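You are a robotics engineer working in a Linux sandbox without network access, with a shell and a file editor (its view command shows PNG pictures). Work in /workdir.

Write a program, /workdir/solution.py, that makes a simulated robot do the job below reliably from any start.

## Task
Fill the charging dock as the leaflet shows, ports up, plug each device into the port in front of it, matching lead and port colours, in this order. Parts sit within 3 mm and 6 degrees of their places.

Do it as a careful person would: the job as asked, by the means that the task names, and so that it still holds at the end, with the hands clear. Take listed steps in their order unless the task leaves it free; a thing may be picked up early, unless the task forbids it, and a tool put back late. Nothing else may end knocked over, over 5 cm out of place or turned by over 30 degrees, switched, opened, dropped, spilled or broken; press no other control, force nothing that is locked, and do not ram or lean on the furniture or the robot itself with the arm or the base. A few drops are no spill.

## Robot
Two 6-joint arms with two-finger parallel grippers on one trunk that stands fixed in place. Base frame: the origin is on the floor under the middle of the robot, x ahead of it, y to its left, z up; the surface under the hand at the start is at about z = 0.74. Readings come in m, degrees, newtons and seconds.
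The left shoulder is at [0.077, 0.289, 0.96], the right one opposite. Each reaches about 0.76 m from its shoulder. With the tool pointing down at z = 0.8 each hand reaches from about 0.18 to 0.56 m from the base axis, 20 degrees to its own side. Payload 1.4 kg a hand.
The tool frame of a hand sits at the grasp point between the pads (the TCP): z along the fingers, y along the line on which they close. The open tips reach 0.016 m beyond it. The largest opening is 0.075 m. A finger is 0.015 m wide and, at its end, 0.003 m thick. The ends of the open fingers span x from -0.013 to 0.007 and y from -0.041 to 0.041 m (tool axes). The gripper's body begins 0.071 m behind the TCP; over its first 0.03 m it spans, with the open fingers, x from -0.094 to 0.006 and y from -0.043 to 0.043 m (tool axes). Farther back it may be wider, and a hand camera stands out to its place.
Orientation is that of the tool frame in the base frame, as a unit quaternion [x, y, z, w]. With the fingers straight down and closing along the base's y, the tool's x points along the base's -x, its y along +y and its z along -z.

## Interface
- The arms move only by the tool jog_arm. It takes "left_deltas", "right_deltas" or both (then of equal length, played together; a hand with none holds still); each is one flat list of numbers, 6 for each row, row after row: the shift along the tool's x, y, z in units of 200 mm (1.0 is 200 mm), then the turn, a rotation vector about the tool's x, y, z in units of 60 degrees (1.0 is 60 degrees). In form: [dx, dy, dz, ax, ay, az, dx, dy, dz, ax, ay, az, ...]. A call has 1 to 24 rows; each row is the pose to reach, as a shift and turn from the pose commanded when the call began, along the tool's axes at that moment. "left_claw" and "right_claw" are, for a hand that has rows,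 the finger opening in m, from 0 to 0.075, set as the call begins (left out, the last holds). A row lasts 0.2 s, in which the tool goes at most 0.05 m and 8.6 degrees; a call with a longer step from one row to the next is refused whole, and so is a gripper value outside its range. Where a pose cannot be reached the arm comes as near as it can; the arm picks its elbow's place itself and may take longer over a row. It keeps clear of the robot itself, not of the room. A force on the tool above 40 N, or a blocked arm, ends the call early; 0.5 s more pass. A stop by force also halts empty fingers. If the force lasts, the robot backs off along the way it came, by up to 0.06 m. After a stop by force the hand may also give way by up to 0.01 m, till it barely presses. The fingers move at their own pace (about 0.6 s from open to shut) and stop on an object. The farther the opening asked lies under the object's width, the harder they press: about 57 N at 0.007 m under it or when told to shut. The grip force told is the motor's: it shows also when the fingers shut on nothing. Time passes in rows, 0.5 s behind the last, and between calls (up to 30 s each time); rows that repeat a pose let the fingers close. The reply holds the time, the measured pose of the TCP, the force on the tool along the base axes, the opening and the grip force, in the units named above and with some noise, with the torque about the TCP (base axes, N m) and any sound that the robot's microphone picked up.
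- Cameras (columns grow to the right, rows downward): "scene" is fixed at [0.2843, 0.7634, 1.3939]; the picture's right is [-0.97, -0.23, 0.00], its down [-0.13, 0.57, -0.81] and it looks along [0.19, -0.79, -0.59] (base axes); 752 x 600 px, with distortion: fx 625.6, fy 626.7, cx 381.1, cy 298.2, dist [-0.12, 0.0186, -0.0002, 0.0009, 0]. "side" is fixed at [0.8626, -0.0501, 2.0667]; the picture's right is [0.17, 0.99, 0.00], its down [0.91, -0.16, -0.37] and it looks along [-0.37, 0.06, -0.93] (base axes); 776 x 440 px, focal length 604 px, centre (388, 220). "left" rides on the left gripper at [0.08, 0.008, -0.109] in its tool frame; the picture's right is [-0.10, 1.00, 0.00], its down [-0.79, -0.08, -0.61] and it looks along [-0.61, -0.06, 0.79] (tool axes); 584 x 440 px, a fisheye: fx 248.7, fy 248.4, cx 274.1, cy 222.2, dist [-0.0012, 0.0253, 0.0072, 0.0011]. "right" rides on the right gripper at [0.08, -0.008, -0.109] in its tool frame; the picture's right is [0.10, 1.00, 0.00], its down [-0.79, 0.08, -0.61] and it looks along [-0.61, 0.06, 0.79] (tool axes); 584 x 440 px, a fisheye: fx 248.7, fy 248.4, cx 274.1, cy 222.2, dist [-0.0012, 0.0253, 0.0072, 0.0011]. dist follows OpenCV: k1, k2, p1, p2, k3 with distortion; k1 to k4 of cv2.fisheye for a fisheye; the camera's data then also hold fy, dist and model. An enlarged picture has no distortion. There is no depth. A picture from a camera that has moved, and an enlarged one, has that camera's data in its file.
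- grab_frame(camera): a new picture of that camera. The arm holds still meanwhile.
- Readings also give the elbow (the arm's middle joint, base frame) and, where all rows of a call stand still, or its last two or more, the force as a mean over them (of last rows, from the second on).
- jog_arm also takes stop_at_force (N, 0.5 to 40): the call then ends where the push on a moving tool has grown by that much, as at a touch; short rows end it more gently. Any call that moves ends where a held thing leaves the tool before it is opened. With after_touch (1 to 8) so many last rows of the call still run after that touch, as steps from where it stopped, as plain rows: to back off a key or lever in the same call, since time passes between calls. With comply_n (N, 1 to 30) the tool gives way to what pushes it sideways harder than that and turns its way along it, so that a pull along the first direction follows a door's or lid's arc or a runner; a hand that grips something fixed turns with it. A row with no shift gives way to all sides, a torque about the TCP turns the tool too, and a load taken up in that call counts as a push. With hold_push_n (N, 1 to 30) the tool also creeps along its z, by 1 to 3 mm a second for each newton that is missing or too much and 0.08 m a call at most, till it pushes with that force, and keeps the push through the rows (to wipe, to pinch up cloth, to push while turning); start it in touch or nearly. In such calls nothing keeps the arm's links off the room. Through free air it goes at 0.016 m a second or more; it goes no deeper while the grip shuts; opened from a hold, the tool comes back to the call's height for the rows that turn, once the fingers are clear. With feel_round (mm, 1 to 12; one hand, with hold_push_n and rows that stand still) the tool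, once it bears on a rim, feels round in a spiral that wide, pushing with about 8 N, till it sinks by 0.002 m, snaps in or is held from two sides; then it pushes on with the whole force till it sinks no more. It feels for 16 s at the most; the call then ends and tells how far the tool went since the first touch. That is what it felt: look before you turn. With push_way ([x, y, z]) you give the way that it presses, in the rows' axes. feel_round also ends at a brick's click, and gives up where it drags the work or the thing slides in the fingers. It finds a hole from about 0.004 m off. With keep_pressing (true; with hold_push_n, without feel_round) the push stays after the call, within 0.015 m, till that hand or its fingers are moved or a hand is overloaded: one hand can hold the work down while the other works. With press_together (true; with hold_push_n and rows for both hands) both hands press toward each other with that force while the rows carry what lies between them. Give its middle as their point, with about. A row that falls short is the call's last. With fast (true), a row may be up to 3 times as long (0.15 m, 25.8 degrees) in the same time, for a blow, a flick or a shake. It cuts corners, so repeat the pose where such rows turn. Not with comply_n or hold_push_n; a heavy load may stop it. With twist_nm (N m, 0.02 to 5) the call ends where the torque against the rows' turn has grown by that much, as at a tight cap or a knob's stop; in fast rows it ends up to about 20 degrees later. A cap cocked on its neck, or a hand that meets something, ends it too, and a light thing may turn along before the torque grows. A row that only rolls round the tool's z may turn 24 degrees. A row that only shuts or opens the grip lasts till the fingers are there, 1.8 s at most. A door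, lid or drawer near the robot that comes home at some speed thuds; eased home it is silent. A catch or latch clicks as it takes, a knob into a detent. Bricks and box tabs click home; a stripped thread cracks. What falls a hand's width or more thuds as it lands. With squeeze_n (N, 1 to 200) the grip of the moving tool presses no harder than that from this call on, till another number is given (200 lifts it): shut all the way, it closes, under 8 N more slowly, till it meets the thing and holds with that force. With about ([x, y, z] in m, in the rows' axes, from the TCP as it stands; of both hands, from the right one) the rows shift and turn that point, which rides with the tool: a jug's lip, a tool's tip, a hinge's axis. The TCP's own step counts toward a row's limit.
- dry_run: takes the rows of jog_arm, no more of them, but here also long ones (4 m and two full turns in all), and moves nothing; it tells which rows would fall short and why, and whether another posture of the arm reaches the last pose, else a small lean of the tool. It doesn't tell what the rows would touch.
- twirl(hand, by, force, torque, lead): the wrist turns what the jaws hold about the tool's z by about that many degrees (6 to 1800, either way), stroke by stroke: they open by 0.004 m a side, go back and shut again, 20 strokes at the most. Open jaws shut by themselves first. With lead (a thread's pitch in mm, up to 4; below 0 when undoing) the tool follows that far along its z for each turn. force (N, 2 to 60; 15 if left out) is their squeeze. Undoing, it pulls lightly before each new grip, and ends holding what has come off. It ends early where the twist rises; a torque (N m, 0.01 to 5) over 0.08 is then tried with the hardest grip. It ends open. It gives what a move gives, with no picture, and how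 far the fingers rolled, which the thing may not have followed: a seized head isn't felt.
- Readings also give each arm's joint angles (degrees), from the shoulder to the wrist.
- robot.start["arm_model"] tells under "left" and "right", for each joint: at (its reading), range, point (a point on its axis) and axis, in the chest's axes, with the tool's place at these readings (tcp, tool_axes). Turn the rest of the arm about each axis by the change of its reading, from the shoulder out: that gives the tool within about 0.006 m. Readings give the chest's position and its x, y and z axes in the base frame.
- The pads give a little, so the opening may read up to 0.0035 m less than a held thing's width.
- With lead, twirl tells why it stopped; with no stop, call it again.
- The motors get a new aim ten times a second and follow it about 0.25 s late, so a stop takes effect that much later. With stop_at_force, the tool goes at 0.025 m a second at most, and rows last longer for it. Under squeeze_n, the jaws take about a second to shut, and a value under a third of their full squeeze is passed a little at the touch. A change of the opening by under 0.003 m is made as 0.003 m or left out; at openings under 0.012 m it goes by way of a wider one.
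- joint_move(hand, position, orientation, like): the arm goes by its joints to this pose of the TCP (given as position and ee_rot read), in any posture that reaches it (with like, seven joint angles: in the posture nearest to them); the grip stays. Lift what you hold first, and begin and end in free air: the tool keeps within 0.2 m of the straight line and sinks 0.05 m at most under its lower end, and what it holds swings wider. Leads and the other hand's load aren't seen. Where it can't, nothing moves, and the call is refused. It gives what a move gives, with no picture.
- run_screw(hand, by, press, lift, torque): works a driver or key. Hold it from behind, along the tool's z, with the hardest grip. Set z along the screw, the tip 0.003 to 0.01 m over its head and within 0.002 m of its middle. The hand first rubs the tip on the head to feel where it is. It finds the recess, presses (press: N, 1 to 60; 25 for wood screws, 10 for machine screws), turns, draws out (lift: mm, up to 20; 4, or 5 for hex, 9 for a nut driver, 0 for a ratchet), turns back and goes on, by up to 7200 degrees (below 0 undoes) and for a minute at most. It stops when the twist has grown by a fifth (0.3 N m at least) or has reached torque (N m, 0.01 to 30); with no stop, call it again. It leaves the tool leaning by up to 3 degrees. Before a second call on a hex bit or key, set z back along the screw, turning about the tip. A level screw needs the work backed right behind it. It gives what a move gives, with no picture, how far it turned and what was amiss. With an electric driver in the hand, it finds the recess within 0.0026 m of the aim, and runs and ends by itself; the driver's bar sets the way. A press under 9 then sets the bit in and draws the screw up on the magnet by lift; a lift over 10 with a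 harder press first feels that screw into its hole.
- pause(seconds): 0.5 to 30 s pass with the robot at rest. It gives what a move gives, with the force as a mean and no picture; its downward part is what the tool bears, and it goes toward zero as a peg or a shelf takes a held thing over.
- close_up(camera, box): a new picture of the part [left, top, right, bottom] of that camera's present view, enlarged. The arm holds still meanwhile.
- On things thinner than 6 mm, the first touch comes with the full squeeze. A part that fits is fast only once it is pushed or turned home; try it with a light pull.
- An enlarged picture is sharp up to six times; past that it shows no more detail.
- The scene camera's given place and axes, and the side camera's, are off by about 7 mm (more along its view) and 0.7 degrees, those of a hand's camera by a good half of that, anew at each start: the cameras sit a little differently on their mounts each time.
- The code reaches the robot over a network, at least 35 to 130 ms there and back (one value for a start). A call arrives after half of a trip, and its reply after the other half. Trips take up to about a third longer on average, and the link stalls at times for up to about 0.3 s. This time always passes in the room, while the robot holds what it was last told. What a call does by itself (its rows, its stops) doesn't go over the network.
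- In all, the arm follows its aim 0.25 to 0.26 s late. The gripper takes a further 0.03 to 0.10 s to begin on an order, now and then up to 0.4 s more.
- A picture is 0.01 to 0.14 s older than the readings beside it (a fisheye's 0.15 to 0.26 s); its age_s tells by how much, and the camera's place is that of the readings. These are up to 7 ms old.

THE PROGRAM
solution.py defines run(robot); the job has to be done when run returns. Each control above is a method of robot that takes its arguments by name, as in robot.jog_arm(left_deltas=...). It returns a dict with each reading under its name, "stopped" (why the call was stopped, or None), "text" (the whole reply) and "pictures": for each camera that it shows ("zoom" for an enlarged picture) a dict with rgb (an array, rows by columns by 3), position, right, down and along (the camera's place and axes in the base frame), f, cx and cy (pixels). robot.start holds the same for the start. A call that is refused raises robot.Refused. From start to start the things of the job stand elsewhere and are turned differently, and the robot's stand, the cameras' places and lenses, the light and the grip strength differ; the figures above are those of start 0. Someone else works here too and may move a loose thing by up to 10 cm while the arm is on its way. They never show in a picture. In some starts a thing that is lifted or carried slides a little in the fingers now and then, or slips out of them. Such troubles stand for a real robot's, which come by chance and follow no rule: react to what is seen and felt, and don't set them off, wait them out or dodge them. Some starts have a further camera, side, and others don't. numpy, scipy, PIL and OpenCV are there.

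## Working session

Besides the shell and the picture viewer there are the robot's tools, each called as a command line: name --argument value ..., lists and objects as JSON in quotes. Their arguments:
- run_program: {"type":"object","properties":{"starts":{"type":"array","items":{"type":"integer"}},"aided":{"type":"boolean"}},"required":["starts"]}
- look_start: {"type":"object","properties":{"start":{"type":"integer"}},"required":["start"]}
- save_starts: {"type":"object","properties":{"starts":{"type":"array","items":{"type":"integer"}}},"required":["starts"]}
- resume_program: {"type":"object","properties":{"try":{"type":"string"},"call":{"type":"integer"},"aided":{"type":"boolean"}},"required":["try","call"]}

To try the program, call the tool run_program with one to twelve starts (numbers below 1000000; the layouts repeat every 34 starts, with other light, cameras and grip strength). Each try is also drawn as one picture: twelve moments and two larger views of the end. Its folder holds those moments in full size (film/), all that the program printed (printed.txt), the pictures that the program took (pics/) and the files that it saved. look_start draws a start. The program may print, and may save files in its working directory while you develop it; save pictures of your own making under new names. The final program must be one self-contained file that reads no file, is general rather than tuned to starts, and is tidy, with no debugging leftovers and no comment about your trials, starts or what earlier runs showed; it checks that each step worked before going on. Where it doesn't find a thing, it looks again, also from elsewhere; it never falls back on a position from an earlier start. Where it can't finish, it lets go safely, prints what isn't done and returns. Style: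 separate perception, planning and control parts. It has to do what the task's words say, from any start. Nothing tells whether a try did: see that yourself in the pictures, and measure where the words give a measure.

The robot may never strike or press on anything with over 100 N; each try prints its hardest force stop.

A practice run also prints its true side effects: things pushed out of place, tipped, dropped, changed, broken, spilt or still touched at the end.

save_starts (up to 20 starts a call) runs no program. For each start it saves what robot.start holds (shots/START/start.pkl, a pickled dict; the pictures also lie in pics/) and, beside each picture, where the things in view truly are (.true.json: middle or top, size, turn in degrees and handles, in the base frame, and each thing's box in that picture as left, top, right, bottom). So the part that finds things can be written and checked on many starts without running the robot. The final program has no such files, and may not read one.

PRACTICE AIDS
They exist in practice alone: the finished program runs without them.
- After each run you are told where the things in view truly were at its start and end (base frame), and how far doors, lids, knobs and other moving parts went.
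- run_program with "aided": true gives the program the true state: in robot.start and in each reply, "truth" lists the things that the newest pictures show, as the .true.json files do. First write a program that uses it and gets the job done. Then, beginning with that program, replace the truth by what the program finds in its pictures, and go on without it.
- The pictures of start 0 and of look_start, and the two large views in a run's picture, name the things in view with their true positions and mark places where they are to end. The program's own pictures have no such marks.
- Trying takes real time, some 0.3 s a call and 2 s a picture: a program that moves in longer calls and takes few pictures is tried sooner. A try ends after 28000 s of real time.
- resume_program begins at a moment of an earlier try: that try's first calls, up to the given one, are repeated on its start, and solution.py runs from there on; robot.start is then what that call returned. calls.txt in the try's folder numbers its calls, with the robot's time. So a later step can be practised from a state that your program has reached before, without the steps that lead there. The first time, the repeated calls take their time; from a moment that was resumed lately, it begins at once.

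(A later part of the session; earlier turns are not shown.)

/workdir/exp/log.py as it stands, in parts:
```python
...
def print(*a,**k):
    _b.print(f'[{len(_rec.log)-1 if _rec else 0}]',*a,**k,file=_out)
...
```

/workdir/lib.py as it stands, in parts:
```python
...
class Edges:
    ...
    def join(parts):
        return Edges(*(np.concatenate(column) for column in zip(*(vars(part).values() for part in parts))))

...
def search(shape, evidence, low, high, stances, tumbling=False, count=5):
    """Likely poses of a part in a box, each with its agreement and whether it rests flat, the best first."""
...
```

run_program --starts '[1,12,26,6,8,15]'

```text
start 1: the program ran to its end; ended at 510 s after 293 calls; force stops 0; side effects: none; picture: runs/017_start1/film.png
truly, at the start (base frame, m): dock divider middle [0.443, 0.4, 0.775], turned -94.0 degrees; dock divider middle [0.44, 0.364, 0.775], turned -94.0 degrees; dock divider middle [0.438, 0.328, 0.775], turned -94.0 degrees; dock divider middle [0.436, 0.292, 0.775], turned -94.0 degrees; dock divider middle [0.433, 0.256, 0.775], turned -94.0 degrees; small phone middle [0.431, 0.22, 0.807], turned -94.0 degrees; big battery pack middle [0.583, 0.325, 0.792], turned 57.0 degrees; slim battery pack middle [0.564, -0.087, 0.786], turned 11.0 degrees; pocket speaker middle [0.407, 0.153, 0.78], turned -155.0 degrees; short red lead middle [0.326, -0.214, 0.742]; wide red plug middle [0.353, -0.116, 0.744], turned -26.0 degrees; narrow red plug middle [0.386, -0.134, 0.744], turned -26.0 degrees; short white lead middle [0.621, -0.258, 0.742]; wide white plug middle [0.66, -0.164, 0.744], turned -33.0 degrees; narrow white plug middle [0.691, -0.186, 0.744], turned -34.0 degrees;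 short blue lead middle [0.542, -0.244, 0.746]
truly, at the end (base frame, m): dock divider middle [0.502, -0.113, 0.79], turned -90.0 degrees; dock divider middle [0.502, -0.055, 0.79], turned -90.0 degrees; dock divider middle [0.502, 0.0, 0.79], turned -90.0 degrees; dock divider middle [0.502, 0.055, 0.79], turned -90.0 degrees; dock divider middle [0.502, 0.112, 0.79], turned -90.0 degrees; small phone middle [0.455, 0.083, 0.806], turned -89.0 degrees; big battery pack middle [0.502, 0.028, 0.806], turned 90.0 degrees; slim battery pack middle [0.502, -0.028, 0.8], turned 90.0 degrees; pocket speaker middle [0.502, -0.084, 0.794], turned 90.0 degrees; short red lead middle [0.326, -0.214, 0.742]; wide red plug middle [0.353, -0.116, 0.744], turned -26.0 degrees; narrow red plug middle [0.386, -0.134, 0.744], turned -26.0 degrees; short white lead middle [0.621, -0.258, 0.742]; wide white plug middle [0.66, -0.164, 0.744], turned -33.0 degrees; narrow white plug middle [0.691, -0.186, 0.744], turned -34.0 degrees; short blue lead middle [0.542, -0.244, 0.746]
 -0.03] [-0.4  0.2 -0.1]
[288]   down [-1.03 -0.48 -0.58 -0.34 -0.69 -0.1 ] [ 1.8 -1.5  4.1]
[292]    anchor 0.59 86 [-1.19 -1.06 -0.1   0.02 -0.07 -0.11]
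[292]   measure phone 0.42 35 0.73 [ 0.01  0.    0.01  0.04  0.11 -0.1 ]
[293] real 475 cpu 37

start 12: the program ran to its end; ended at 618 s after 343 calls; force stops 0; side effects: none; picture: runs/017_start12/film.png
truly, at the start (base frame, m): dock divider middle [0.446, 0.276, 0.775], turned -63.0 degrees; dock divider middle [0.462, 0.244, 0.775], turned -63.0 degrees; dock divider middle [0.479, 0.213, 0.775], turned -63.0 degrees; dock divider middle [0.495, 0.181, 0.775], turned -63.0 degrees; dock divider middle [0.512, 0.149, 0.775], turned -63.0 degrees; small phone middle [0.529, 0.117, 0.807], turned -63.0 degrees; big battery pack middle [0.395, -0.125, 0.792], turned 173.0 degrees; slim battery pack middle [0.426, -0.006, 0.786], turned -95.0 degrees; pocket speaker middle [0.654, 0.097, 0.78], turned -177.0 degrees; short red lead middle [0.304, -0.351, 0.742]; wide red plug middle [0.33, -0.253, 0.744], turned -25.0 degrees; narrow red plug middle [0.363, -0.27, 0.744], turned -25.0 degrees; short white lead middle [0.665, -0.399, 0.742]; wide white plug middle [0.712, -0.309, 0.744], turned -39.0 degrees; narrow white plug middle [0.741, -0.334, 0.744], turned -39.0 degrees; short blue lead middle [0.611, -0.324, 0.743]
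truly, at the end (base frame, m): dock divider middle [0.552, -0.044, 0.79], turned -90.0 degrees; dock divider middle [0.552, -0.1, 0.79], turned -90.0 degrees; dock divider middle [0.552, -0.156, 0.79], turned -90.0 degrees; dock divider middle [0.552, -0.212, 0.79], turned -90.0 degrees; dock divider middle [0.552, 0.012, 0.79], turned -90.0 degrees; small phone middle [0.529, 0.117, 0.807], turned -62.0 degrees; big battery pack middle [0.395, -0.125, 0.792], turned 173.0 degrees; slim battery pack middle [0.426, -0.006, 0.786], turned -95.0 degrees; pocket speaker middle [0.654, 0.097, 0.78], turned -177.0 degrees; short red lead middle [0.304, -0.351, 0.742]; wide red plug middle [0.33, -0.253, 0.744], turned -25.0 degrees; narrow red plug middle [0.363, -0.27, 0.744], turned -25.0 degrees; short white lead middle [0.665, -0.399, 0.742]; wide white plug middle [0.712, -0.309, 0.744], turned -39.0 degrees; narrow white plug middle [0.741, -0.334, 0.744], turned -39.0 degrees; short blue lead middle [0.611, -0.324, 0.743]
, True)] [[   0.      0.   1000.  ]
 [ 433.82  -16.38  740.  ]]
[343] find big battery pack [(0.56, True), (0.27, True), (0.24, True)] [[   0.      0.   1000.  ]
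 [ 402.93 -139.94  740.  ]]
[343] SETBACK no way for the speaker
[343] real 591 cpu 113

start 26: the program ran to its end; ended at 644 s after 324 calls; force stops 0; side effects: none; picture: runs/017_start26/film.png
truly, at the start (base frame, m): dock divider middle [0.407, 0.253, 0.775], turned -74.0 degrees; dock divider middle [0.417, 0.218, 0.775], turned -74.0 degrees; dock divider middle [0.427, 0.183, 0.775], turned -74.0 degrees; dock divider middle [0.437, 0.149, 0.775], turned -74.0 degrees; dock divider middle [0.447, 0.114, 0.775], turned -74.0 degrees; small phone middle [0.457, 0.08, 0.807], turned -74.0 degrees; big battery pack middle [0.267, -0.113, 0.792], turned 31.0 degrees; slim battery pack middle [0.586, 0.238, 0.786], turned -93.0 degrees; pocket speaker middle [0.62, 0.312, 0.78], turned -100.0 degrees; short red lead middle [0.378, -0.388, 0.742]; wide red plug middle [0.35, -0.29, 0.744], turned 5.0 degrees; narrow red plug middle [0.388, -0.288, 0.744], turned 5.0 degrees; short white lead middle [0.7, -0.455, 0.742]; wide white plug middle [0.638, -0.374, 0.744], turned 27.0 degrees; narrow white plug middle [0.673, -0.359, 0.744], turned 26.0 degrees; short blue lead middle [0.554, -0.344, 0.742]
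truly, at the end (base frame, m): dock divider middle [0.502, -0.094, 0.79], turned -90.0 degrees; dock divider middle [0.502, -0.15, 0.79], turned -90.0 degrees; dock divider middle [0.502, -0.206, 0.79], turned -90.0 degrees; dock divider middle [0.502, -0.262, 0.79], turned -90.0 degrees; dock divider middle [0.502, -0.037, 0.79], turned -90.0 degrees; small phone middle [0.456, 0.081, 0.807], turned -74.0 degrees; big battery pack middle [0.267, -0.113, 0.792], turned 31.0 degrees; slim battery pack middle [0.638, 0.158, 0.763], turned -112.0 degrees; pocket speaker middle [0.503, -0.234, 0.794], turned 90.0 degrees; short red lead middle [0.378, -0.388, 0.742]; wide red plug middle [0.35, -0.29, 0.744], turned 5.0 degrees; narrow red plug middle [0.388, -0.288, 0.744], turned 5.0 degrees; short white lead middle [0.7, -0.455, 0.742]; wide white plug middle [0.638, -0.374, 0.744], turned 27.0 degrees; narrow white plug middle [0.673, -0.359, 0.744], turned 26.0 degrees; short blue lead middle [0.554, -0.344, 0.742]
[[ 916.33 -400.43    0.  ]
 [ 607.96  168.37  763.  ]]
[324] find big battery pack [(0.56, True), (0.3, True), (0.27, True)] [[   0.      0.   1000.  ]
 [ 276.2  -119.99  740.  ]]
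[324] SETBACK no way for the slim battery pack
[324] real 645 cpu 124

start 6: the program ran to its end; ended at 390 s after 213 calls; force stops 0; side effects: none; picture: runs/017_start6/film.png
truly, at the start (base frame, m): dock divider middle [0.392, 0.164, 0.775], turned -82.0 degrees; dock divider middle [0.397, 0.129, 0.775], turned -82.0 degrees; dock divider middle [0.402, 0.093, 0.775], turned -82.0 degrees; dock divider middle [0.407, 0.057, 0.775], turned -82.0 degrees; dock divider middle [0.412, 0.022, 0.775], turned -82.0 degrees; small phone middle [0.417, -0.014, 0.807], turned -82.0 degrees; big battery pack middle [0.502, 0.075, 0.792], turned 157.0 degrees; slim battery pack middle [0.623, -0.28, 0.786], turned -106.0 degrees; pocket speaker middle [0.466, 0.233, 0.78], turned -13.0 degrees; short red lead middle [0.375, -0.553, 0.742]; wide red plug middle [0.384, -0.452, 0.744], turned -17.0 degrees; narrow red plug middle [0.42, -0.464, 0.744], turned -17.0 degrees; short white lead middle [0.658, -0.447, 0.742]; wide white plug middle [0.66, -0.345, 0.744], turned -12.0 degrees; narrow white plug middle [0.696, -0.354, 0.744], turned -12.0 degrees; short blue lead middle [0.556, -0.446, 0.742]
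truly, at the end (base frame, m): dock divider middle [0.502, -0.144, 0.79], turned -90.0 degrees; dock divider middle [0.502, -0.2, 0.79], turned -90.0 degrees; dock divider middle [0.502, -0.256, 0.79], turned -89.0 degrees; dock divider middle [0.502, -0.312, 0.79], turned -90.0 degrees; dock divider middle [0.412, 0.022, 0.775], turned -82.0 degrees; small phone middle [0.417, -0.014, 0.807], turned -82.0 degrees; big battery pack middle [0.502, 0.075, 0.792], turned 157.0 degrees; slim battery pack middle [0.623, -0.28, 0.786], turned -106.0 degrees; pocket speaker middle [0.466, 0.233, 0.78], turned -13.0 degrees; short red lead middle [0.375, -0.553, 0.742]; wide red plug middle [0.384, -0.452, 0.744], turned -17.0 degrees; narrow red plug middle [0.42, -0.464, 0.744], turned -17.0 degrees; short white lead middle [0.658, -0.447, 0.742]; wide white plug middle [0.66, -0.345, 0.744], turned -12.0 degrees; narrow white plug middle [0.696, -0.354, 0.744], turned -12.0 degrees; short blue lead middle [0.556, -0.446, 0.742]
rue)] [[   0.      0.   1000.  ]
 [ 499.99   79.5   740.  ]]
[213] find divider [(0.14, True), (0.14, False), (0.12, False)] [[-497.55 -867.43    0.  ]
 [ 435.5  -138.78  767.75]]
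[213] SETBACK the divider is nowhere to be seen
[213] real 364 cpu 73

start 8: the program ran to its end; ended at 517 s after 268 calls; force stops 0; side effects: none; picture: runs/017_start8/film.png
truly, at the start (base frame, m): dock divider middle [0.531, 0.228, 0.775], turned -114.0 degrees; dock divider middle [0.516, 0.195, 0.775], turned -114.0 degrees; dock divider middle [0.502, 0.162, 0.775], turned -114.0 degrees; dock divider middle [0.487, 0.129, 0.775], turned -114.0 degrees; dock divider middle [0.472, 0.096, 0.775], turned -114.0 degrees; small phone middle [0.458, 0.063, 0.807], turned -114.0 degrees; big battery pack middle [0.582, -0.141, 0.792], turned -171.0 degrees; slim battery pack middle [0.373, 0.344, 0.786], turned 105.0 degrees; pocket speaker middle [0.632, -0.07, 0.78], turned -100.0 degrees; short red lead middle [0.336, -0.458, 0.742]; wide red plug middle [0.38, -0.366, 0.744], turned -37.0 degrees; narrow red plug middle [0.41, -0.39, 0.744], turned -37.0 degrees; short white lead middle [0.728, -0.398, 0.742]; wide white plug middle [0.679, -0.309, 0.744], turned 18.0 degrees; narrow white plug middle [0.715, -0.298, 0.744], turned 18.0 degrees; short blue lead middle [0.635, -0.354, 0.742]
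truly, at the end (base frame, m): dock divider middle [0.502, -0.263, 0.79], turned -90.0 degrees; dock divider middle [0.502, -0.206, 0.79], turned -90.0 degrees; dock divider middle [0.502, -0.15, 0.79], turned -90.0 degrees; dock divider middle [0.502, -0.094, 0.79], turned -90.0 degrees; dock divider middle [0.502, -0.037, 0.79], turned -90.0 degrees; small phone middle [0.458, 0.063, 0.807], turned -114.0 degrees; big battery pack middle [0.582, -0.141, 0.792], turned -171.0 degrees; slim battery pack middle [0.373, 0.344, 0.786], turned 105.0 degrees; pocket speaker middle [0.632, -0.07, 0.78], turned -100.0 degrees; short red lead middle [0.336, -0.458, 0.742]; wide red plug middle [0.38, -0.366, 0.744], turned -37.0 degrees; narrow red plug middle [0.41, -0.39, 0.744], turned -37.0 degrees; short white lead middle [0.728, -0.398, 0.742]; wide white plug middle [0.679, -0.309, 0.744], turned 18.0 degrees; narrow white plug middle [0.715, -0.298, 0.744], turned 18.0 degrees; short blue lead middle [0.635, -0.354, 0.742]
), (0.1, True)] [[   0.      0.   1000.  ]
 [ 563.06  -86.74  740.  ]]
[268] find divider [(0.37, False), (0.35, False), (0.31, False)] [[  81.38  925.5  -369.9 ]
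 [ 518.41  -67.89  765.78]]
[268] SETBACK no way for the divider
[268] real 478 cpu 90

start 15: the program ran to its end; ended at 457 s after 253 calls; force stops 0; side effects: none; picture: runs/017_start15/film.png
truly, at the start (base frame, m): dock divider middle [0.569, 0.278, 0.775], turned -95.0 degrees; dock divider middle [0.566, 0.242, 0.775], turned -95.0 degrees; dock divider middle [0.563, 0.206, 0.775], turned -95.0 degrees; dock divider middle [0.56, 0.17, 0.775], turned -95.0 degrees; dock divider middle [0.557, 0.134, 0.775], turned -95.0 degrees; small phone middle [0.554, 0.098, 0.807], turned -95.0 degrees; big battery pack middle [0.37, -0.039, 0.792], turned -90.0 degrees; slim battery pack middle [0.429, -0.164, 0.786], turned 70.0 degrees; pocket speaker middle [0.577, 0.357, 0.78], turned 170.0 degrees; short red lead middle [0.43, -0.401, 0.742]; wide red plug middle [0.424, -0.299, 0.744], turned -8.0 degrees; narrow red plug middle [0.461, -0.306, 0.744], turned -8.0 degrees; short white lead middle [0.701, -0.465, 0.742]; wide white plug middle [0.667, -0.369, 0.744], turned 9.0 degrees; narrow white plug middle [0.704, -0.364, 0.744], turned 9.0 degrees; short blue lead middle [0.385, -0.315, 0.742]
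truly, at the end (base frame, m): dock divider middle [0.552, -0.156, 0.79], turned -90.0 degrees; dock divider middle [0.552, -0.212, 0.79], turned -89.0 degrees; dock divider middle [0.552, 0.013, 0.79], turned -90.0 degrees; dock divider middle [0.552, -0.1, 0.79], turned -90.0 degrees; dock divider middle [0.557, 0.131, 0.775], turned -94.0 degrees; small phone middle [0.554, 0.097, 0.807], turned -94.0 degrees; big battery pack middle [0.37, -0.039, 0.792], turned -90.0 degrees; slim battery pack middle [0.429, -0.164, 0.786], turned 70.0 degrees; pocket speaker middle [0.577, 0.357, 0.78], turned 170.0 degrees; short red lead middle [0.43, -0.401, 0.742]; wide red plug middle [0.424, -0.299, 0.744], turned -8.0 degrees; narrow red plug middle [0.461, -0.306, 0.744], turned -8.0 degrees; short white lead middle [0.701, -0.465, 0.742]; wide white plug middle [0.667, -0.369, 0.744], turned 9.0 degrees; narrow white plug middle [0.704, -0.364, 0.744], turned 9.0 degrees; short blue lead middle [0.385, -0.315, 0.742]
.01, True)] [[   0.      0.   1000.  ]
 [ 433.48 -137.82  740.  ]]
[253] find big battery pack [(0.49, True), (0.3, True), (0.3, True)] [[   0.      0.   1000.  ]
 [ 374.09  -16.55  740.  ]]
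[253] SETBACK no way for the divider
[253] real 421 cpu 74
```

```bash
cd /workdir; cat > sm.py <<'EOF'
import sys,re
# compact story of a try: python3 sm.py RUN [from_call] [to_call] [extra words]
run=sys.argv[1]; a=int(sys.argv[2]) if len(sys.argv)>2 else 0; b=int(sys.argv[3]) if len(sys.argv)>3 else 99999; extra=sys.argv[4:]
out=[]; taps=0
for ln in open(f'runs/{run}/out.txt'):
    m=re.match(r'\[(\d+)\]\s+(\S+)(.*)',ln)
    if not m:
        if 'Error' in ln or 'File' in ln: out.append('\n'+ln.rstrip())
        continue
    c,w,rest=int(m[1]),m[2],re.sub(r'\s+',' ',m[3])
    if not a<=c<=b: continue
    if w in extra or 'all' in extra: out.append(f'\n[{c}] {w}{rest[:130]}')
    elif w=='PICK': out.append(f'\n[{c}] PICK{re.sub(r"(\d)\.\d*(?=[ \]])",r"\1",rest)[:60]}')
    elif w=='PUT': out.append(' PUT'+(' goal' if 'True' in rest else ' relay'))
    elif w=='tap': out.append(' t')
    elif w=='align': out.append(' a')
    elif w=='down': out.append(' d'+rest.replace('[',' ').split()[2])
    elif w=='measure': x=re.search(r'([\d.]+) \d+ ([\d.]+) \[',rest); out.append(f' m{x[1]}/{x[2]}')
    elif w.isupper(): out.append(f'\n[{c}] {w}{rest[:130]}')
print(''.join(out))
EOF
for s in 1 12 26 6 8 15; do echo "== $s"; python3 sm.py 017_start$s; done
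```

```text
== 1

[66] PICK divider 6 left [ -3 -53 0 ] 0.016 m0.85/0.67 PUT goal a a a t t t t t t t a a t d0.3 m0.86/1.0
[102] PICK divider 6 left [ -3 -40 0 ] 0.016 m0.82/0.79 PUT goal a a t t d-0.02 m0.83/1.0
[124] PICK divider 5 left [ -3 -30 0 ] 0.016 m0.93/1.0 PUT goal a a t t d-0.69 m0.91/1.0
[146] PICK divider 5 left [ -3 -20 0 ] 0.016 m0.89/1.0 PUT goal a a t d-0.98 m0.89/1.0
[167] PICK divider 9 left [-93 -20 -0 ] 0.016 m1.0/0.48 PUT goal a a t d-0.66 m1.0/1.0
[187] PICK speaker 8 right [112 -40 -0 ] 0.016 m0.94/0.62 PUT goal a a a a t t d-2. m0.61/0.88
[217] PICK slim battery pack 10 right [ 11 -30 0] 0.016 m0.7/0.96 PUT goal a a a t d-4.39 m0.51/1.0
[243] PICK big battery pack 5 left [-37 -30 0 ] 0.016 m0.91/0.98 PUT goal a a t t t t d-1.74 m0.9/1.0
[268] PICK phone 5 left [ -3 -20 0 ] 0.016 m0.4/1.0 PUT goal a a a t d-0.58 m0.42/0.73
== 12

[69] PICK divider 6 right [ 27 -53 -0 ] 0.016 m0.87/0.29 PUT goal a a t t d0.65 m0.93/0.96
[92] PICK divider 11 left [ 27 -40 -0 ] 0.016 m0.84/0.9 PUT relay a a a t d0.93 m0.89/1.0
[116] PICK divider 5 right [ 0 -30 -0] 0.016 m0.89/1.0 PUT goal a a t d-0.21 m0.93/1.0
[141] PICK divider 11 left [ 27 -40 -0 ] 0.016 m0.94/0.96 PUT relay a a t t d0.12 m0.89/1.0
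[166] PICK divider 5 right [ 0 -30 -0] 0.016 m0.89/1.0 PUT goal a a t t d-0.06 m0.89/1.0
[191] PICK divider 6 left [ 27 -40 -0 ] 0.016 m0.94/0.96 PUT goal a a t d0.55 m0.87/1.0
[213] PICK divider 14 left [-62 -40 -0 ] 0.016 m0.92/0.0 PUT relay a a t t t t t t t a a t t d0.16 m0.8/0.0
[246] PICK divider 6 left [ 28 -29 -1] 0.016 m0.96/0.48 PUT goal a a a t d0.01 m0.93/1.0
[268] SETBACK no way for the speaker
[294] SETBACK no way for the speaker
[318] SETBACK no way for the speaker
[343] SETBACK no way for the speaker
== 26

[67] PICK divider 6 right [ 15 -40 -0 ] 0.016 m0.91/0.98 PUT goal a a t d-0.12 m0.92/0.96
[88] PICK divider 6 right [ 15 -40 -0 ] 0.016 m0.93/1.0 PUT goal a a t d-0.05 m0.91/1.0
[110] PICK divider 6 right [ 15 -53 -0 ] 0.016 m0.75/0.85 PUT goal a a a a t t t t t t t a a a a t t t t t t t a a a t t t t t t t a a t t d0.42 m0.94/1.0
[182] PICK divider 6 left [ 15 -40 -0 ] 0.016 m0.85/1.0 PUT goal a a t d0.5 m0.96/1.0
[203] PICK divider 10 left [-74 -40 0 ] 0.016 m0.88/0.0 PUT goal a a a a t d1.91 m0.99/0.98
[228] PICK speaker 11 left [ -8 -30 0 ] 0.016 m0.87/1.0 PUT relay a a d-1.31 m0.85/1.0
[247] PICK speaker 6 right [ 90 -20 -0] 0.016 m0.84/1.0 PUT goal a a t d-4.4 m0.76/0.94
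[271] PICK slim battery pack 11 left [ -1 -20 0 ] 0.016 m0.57/1.0 PUT relay
[282] SETBACK the left arm was stopped: stopped in row 5 (left hand): the held thing left the tool; the commanded pose is now the measured one PUT relay
[283] SETBACK the slim battery pack slipped out
[304] SETBACK no way for the slim battery pack
[324] SETBACK no way for the slim battery pack
== 6

[66] PICK divider 5 right [ 6 -20 0 ] 0.016 m0.88/0.88 PUT goal a a t d-1.02 m0.91/1.0
[86] PICK divider 5 right [ 6 -20 0 ] 0.016 m0.8/0.71 PUT goal a a t t d-0.79 m0.78/0.98
[108] PICK divider 5 right [ 6 -30 0 ] 0.016 m0.95/0.69 PUT goal a a t d-0.64 m0.72/1.0
[127] PICK divider 5 right [ 6 -40 0 ] 0.016 m0.94/0.58 PUT goal a a t d-0.23 m0.83/1.0
[148] PICK divider 10 right [ 96 -10 0 ] 0.016 m0.0/0.0
[152] SETBACK the divider is not where it was
[173] SETBACK no way for the divider
[193] SETBACK the divider is nowhere to be seen
[213] SETBACK the divider is nowhere to be seen
== 8

[62] PICK divider 10 left [-24 -30 0 ] 0.016 m0.93/0.94 PUT relay a a t d-0.63 m0.93/1.0
[80] PICK divider 5 right [ -0 -20 0] 0.016 m0.93/1.0 PUT goal a a t d-1.08 m0.88/0.98
[101] PICK divider 10 left [-24 -30 0 ] 0.016 m0.82/0.79 PUT relay a a t d-0.88 m0.84/1.0
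[120] PICK divider 5 right [ 0 -20 -0] 0.016 m0.93/1.0 PUT goal a a t d-0.68 m0.91/1.0
[140] PICK divider 6 left [-24 -53 0 ] 0.016 m0.91/0.19 PUT goal a a a t d-0.41 m0.96/1.0
[162] PICK divider 6 left [-24 -40 0 ] 0.016 m0.8/0.6 PUT goal a a t t d0.37 m0.92/1.0
[184] PICK divider 9 left [-114 -40 -0 ] 0.016 m0.85/0.06 PUT goal a a a t d0.29 m0.69/0.33
[207] SETBACK the divider is not where it was
[228] SETBACK no way for the divider
[248] SETBACK no way for the divider
[268] SETBACK no way for the divider
== 15

[64] PICK divider 11 left [ -4 -30 0 ] 0.016 m0.87/1.0 PUT relay a a t t t d-0.66 m0.81/1.0
[85] PICK divider 6 right [ 0 -40 -0] 0.016 m0.96/1.0 PUT goal a a t d0.23 m0.93/0.85
[107] PICK divider 11 left [ -4 -53 0 ] 0.016 m0.93/1.0 PUT relay a a t t t d-1.02 m0.88/1.0
[130] PICK divider 5 right [ 0 -30 -0 ] 0.016 m0.96/1.0 PUT goal a a t d-1.03 m0.77/1.0
[151] PICK divider 6 left [ -4 -53 0 ] 0.016 m0.98/0.96 PUT goal a a t d0.03 m0.82/1.0
[172] PICK divider 13 left [ -4 -30 0 ] 0.016 m0.75/1.0 PUT relay a a t d-0.32 m0.89/1.0
[192] SETBACK no way for the divider
[213] SETBACK no way for the divider
[233] SETBACK no way for the divider
[253] SETBACK no way for the divider
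```

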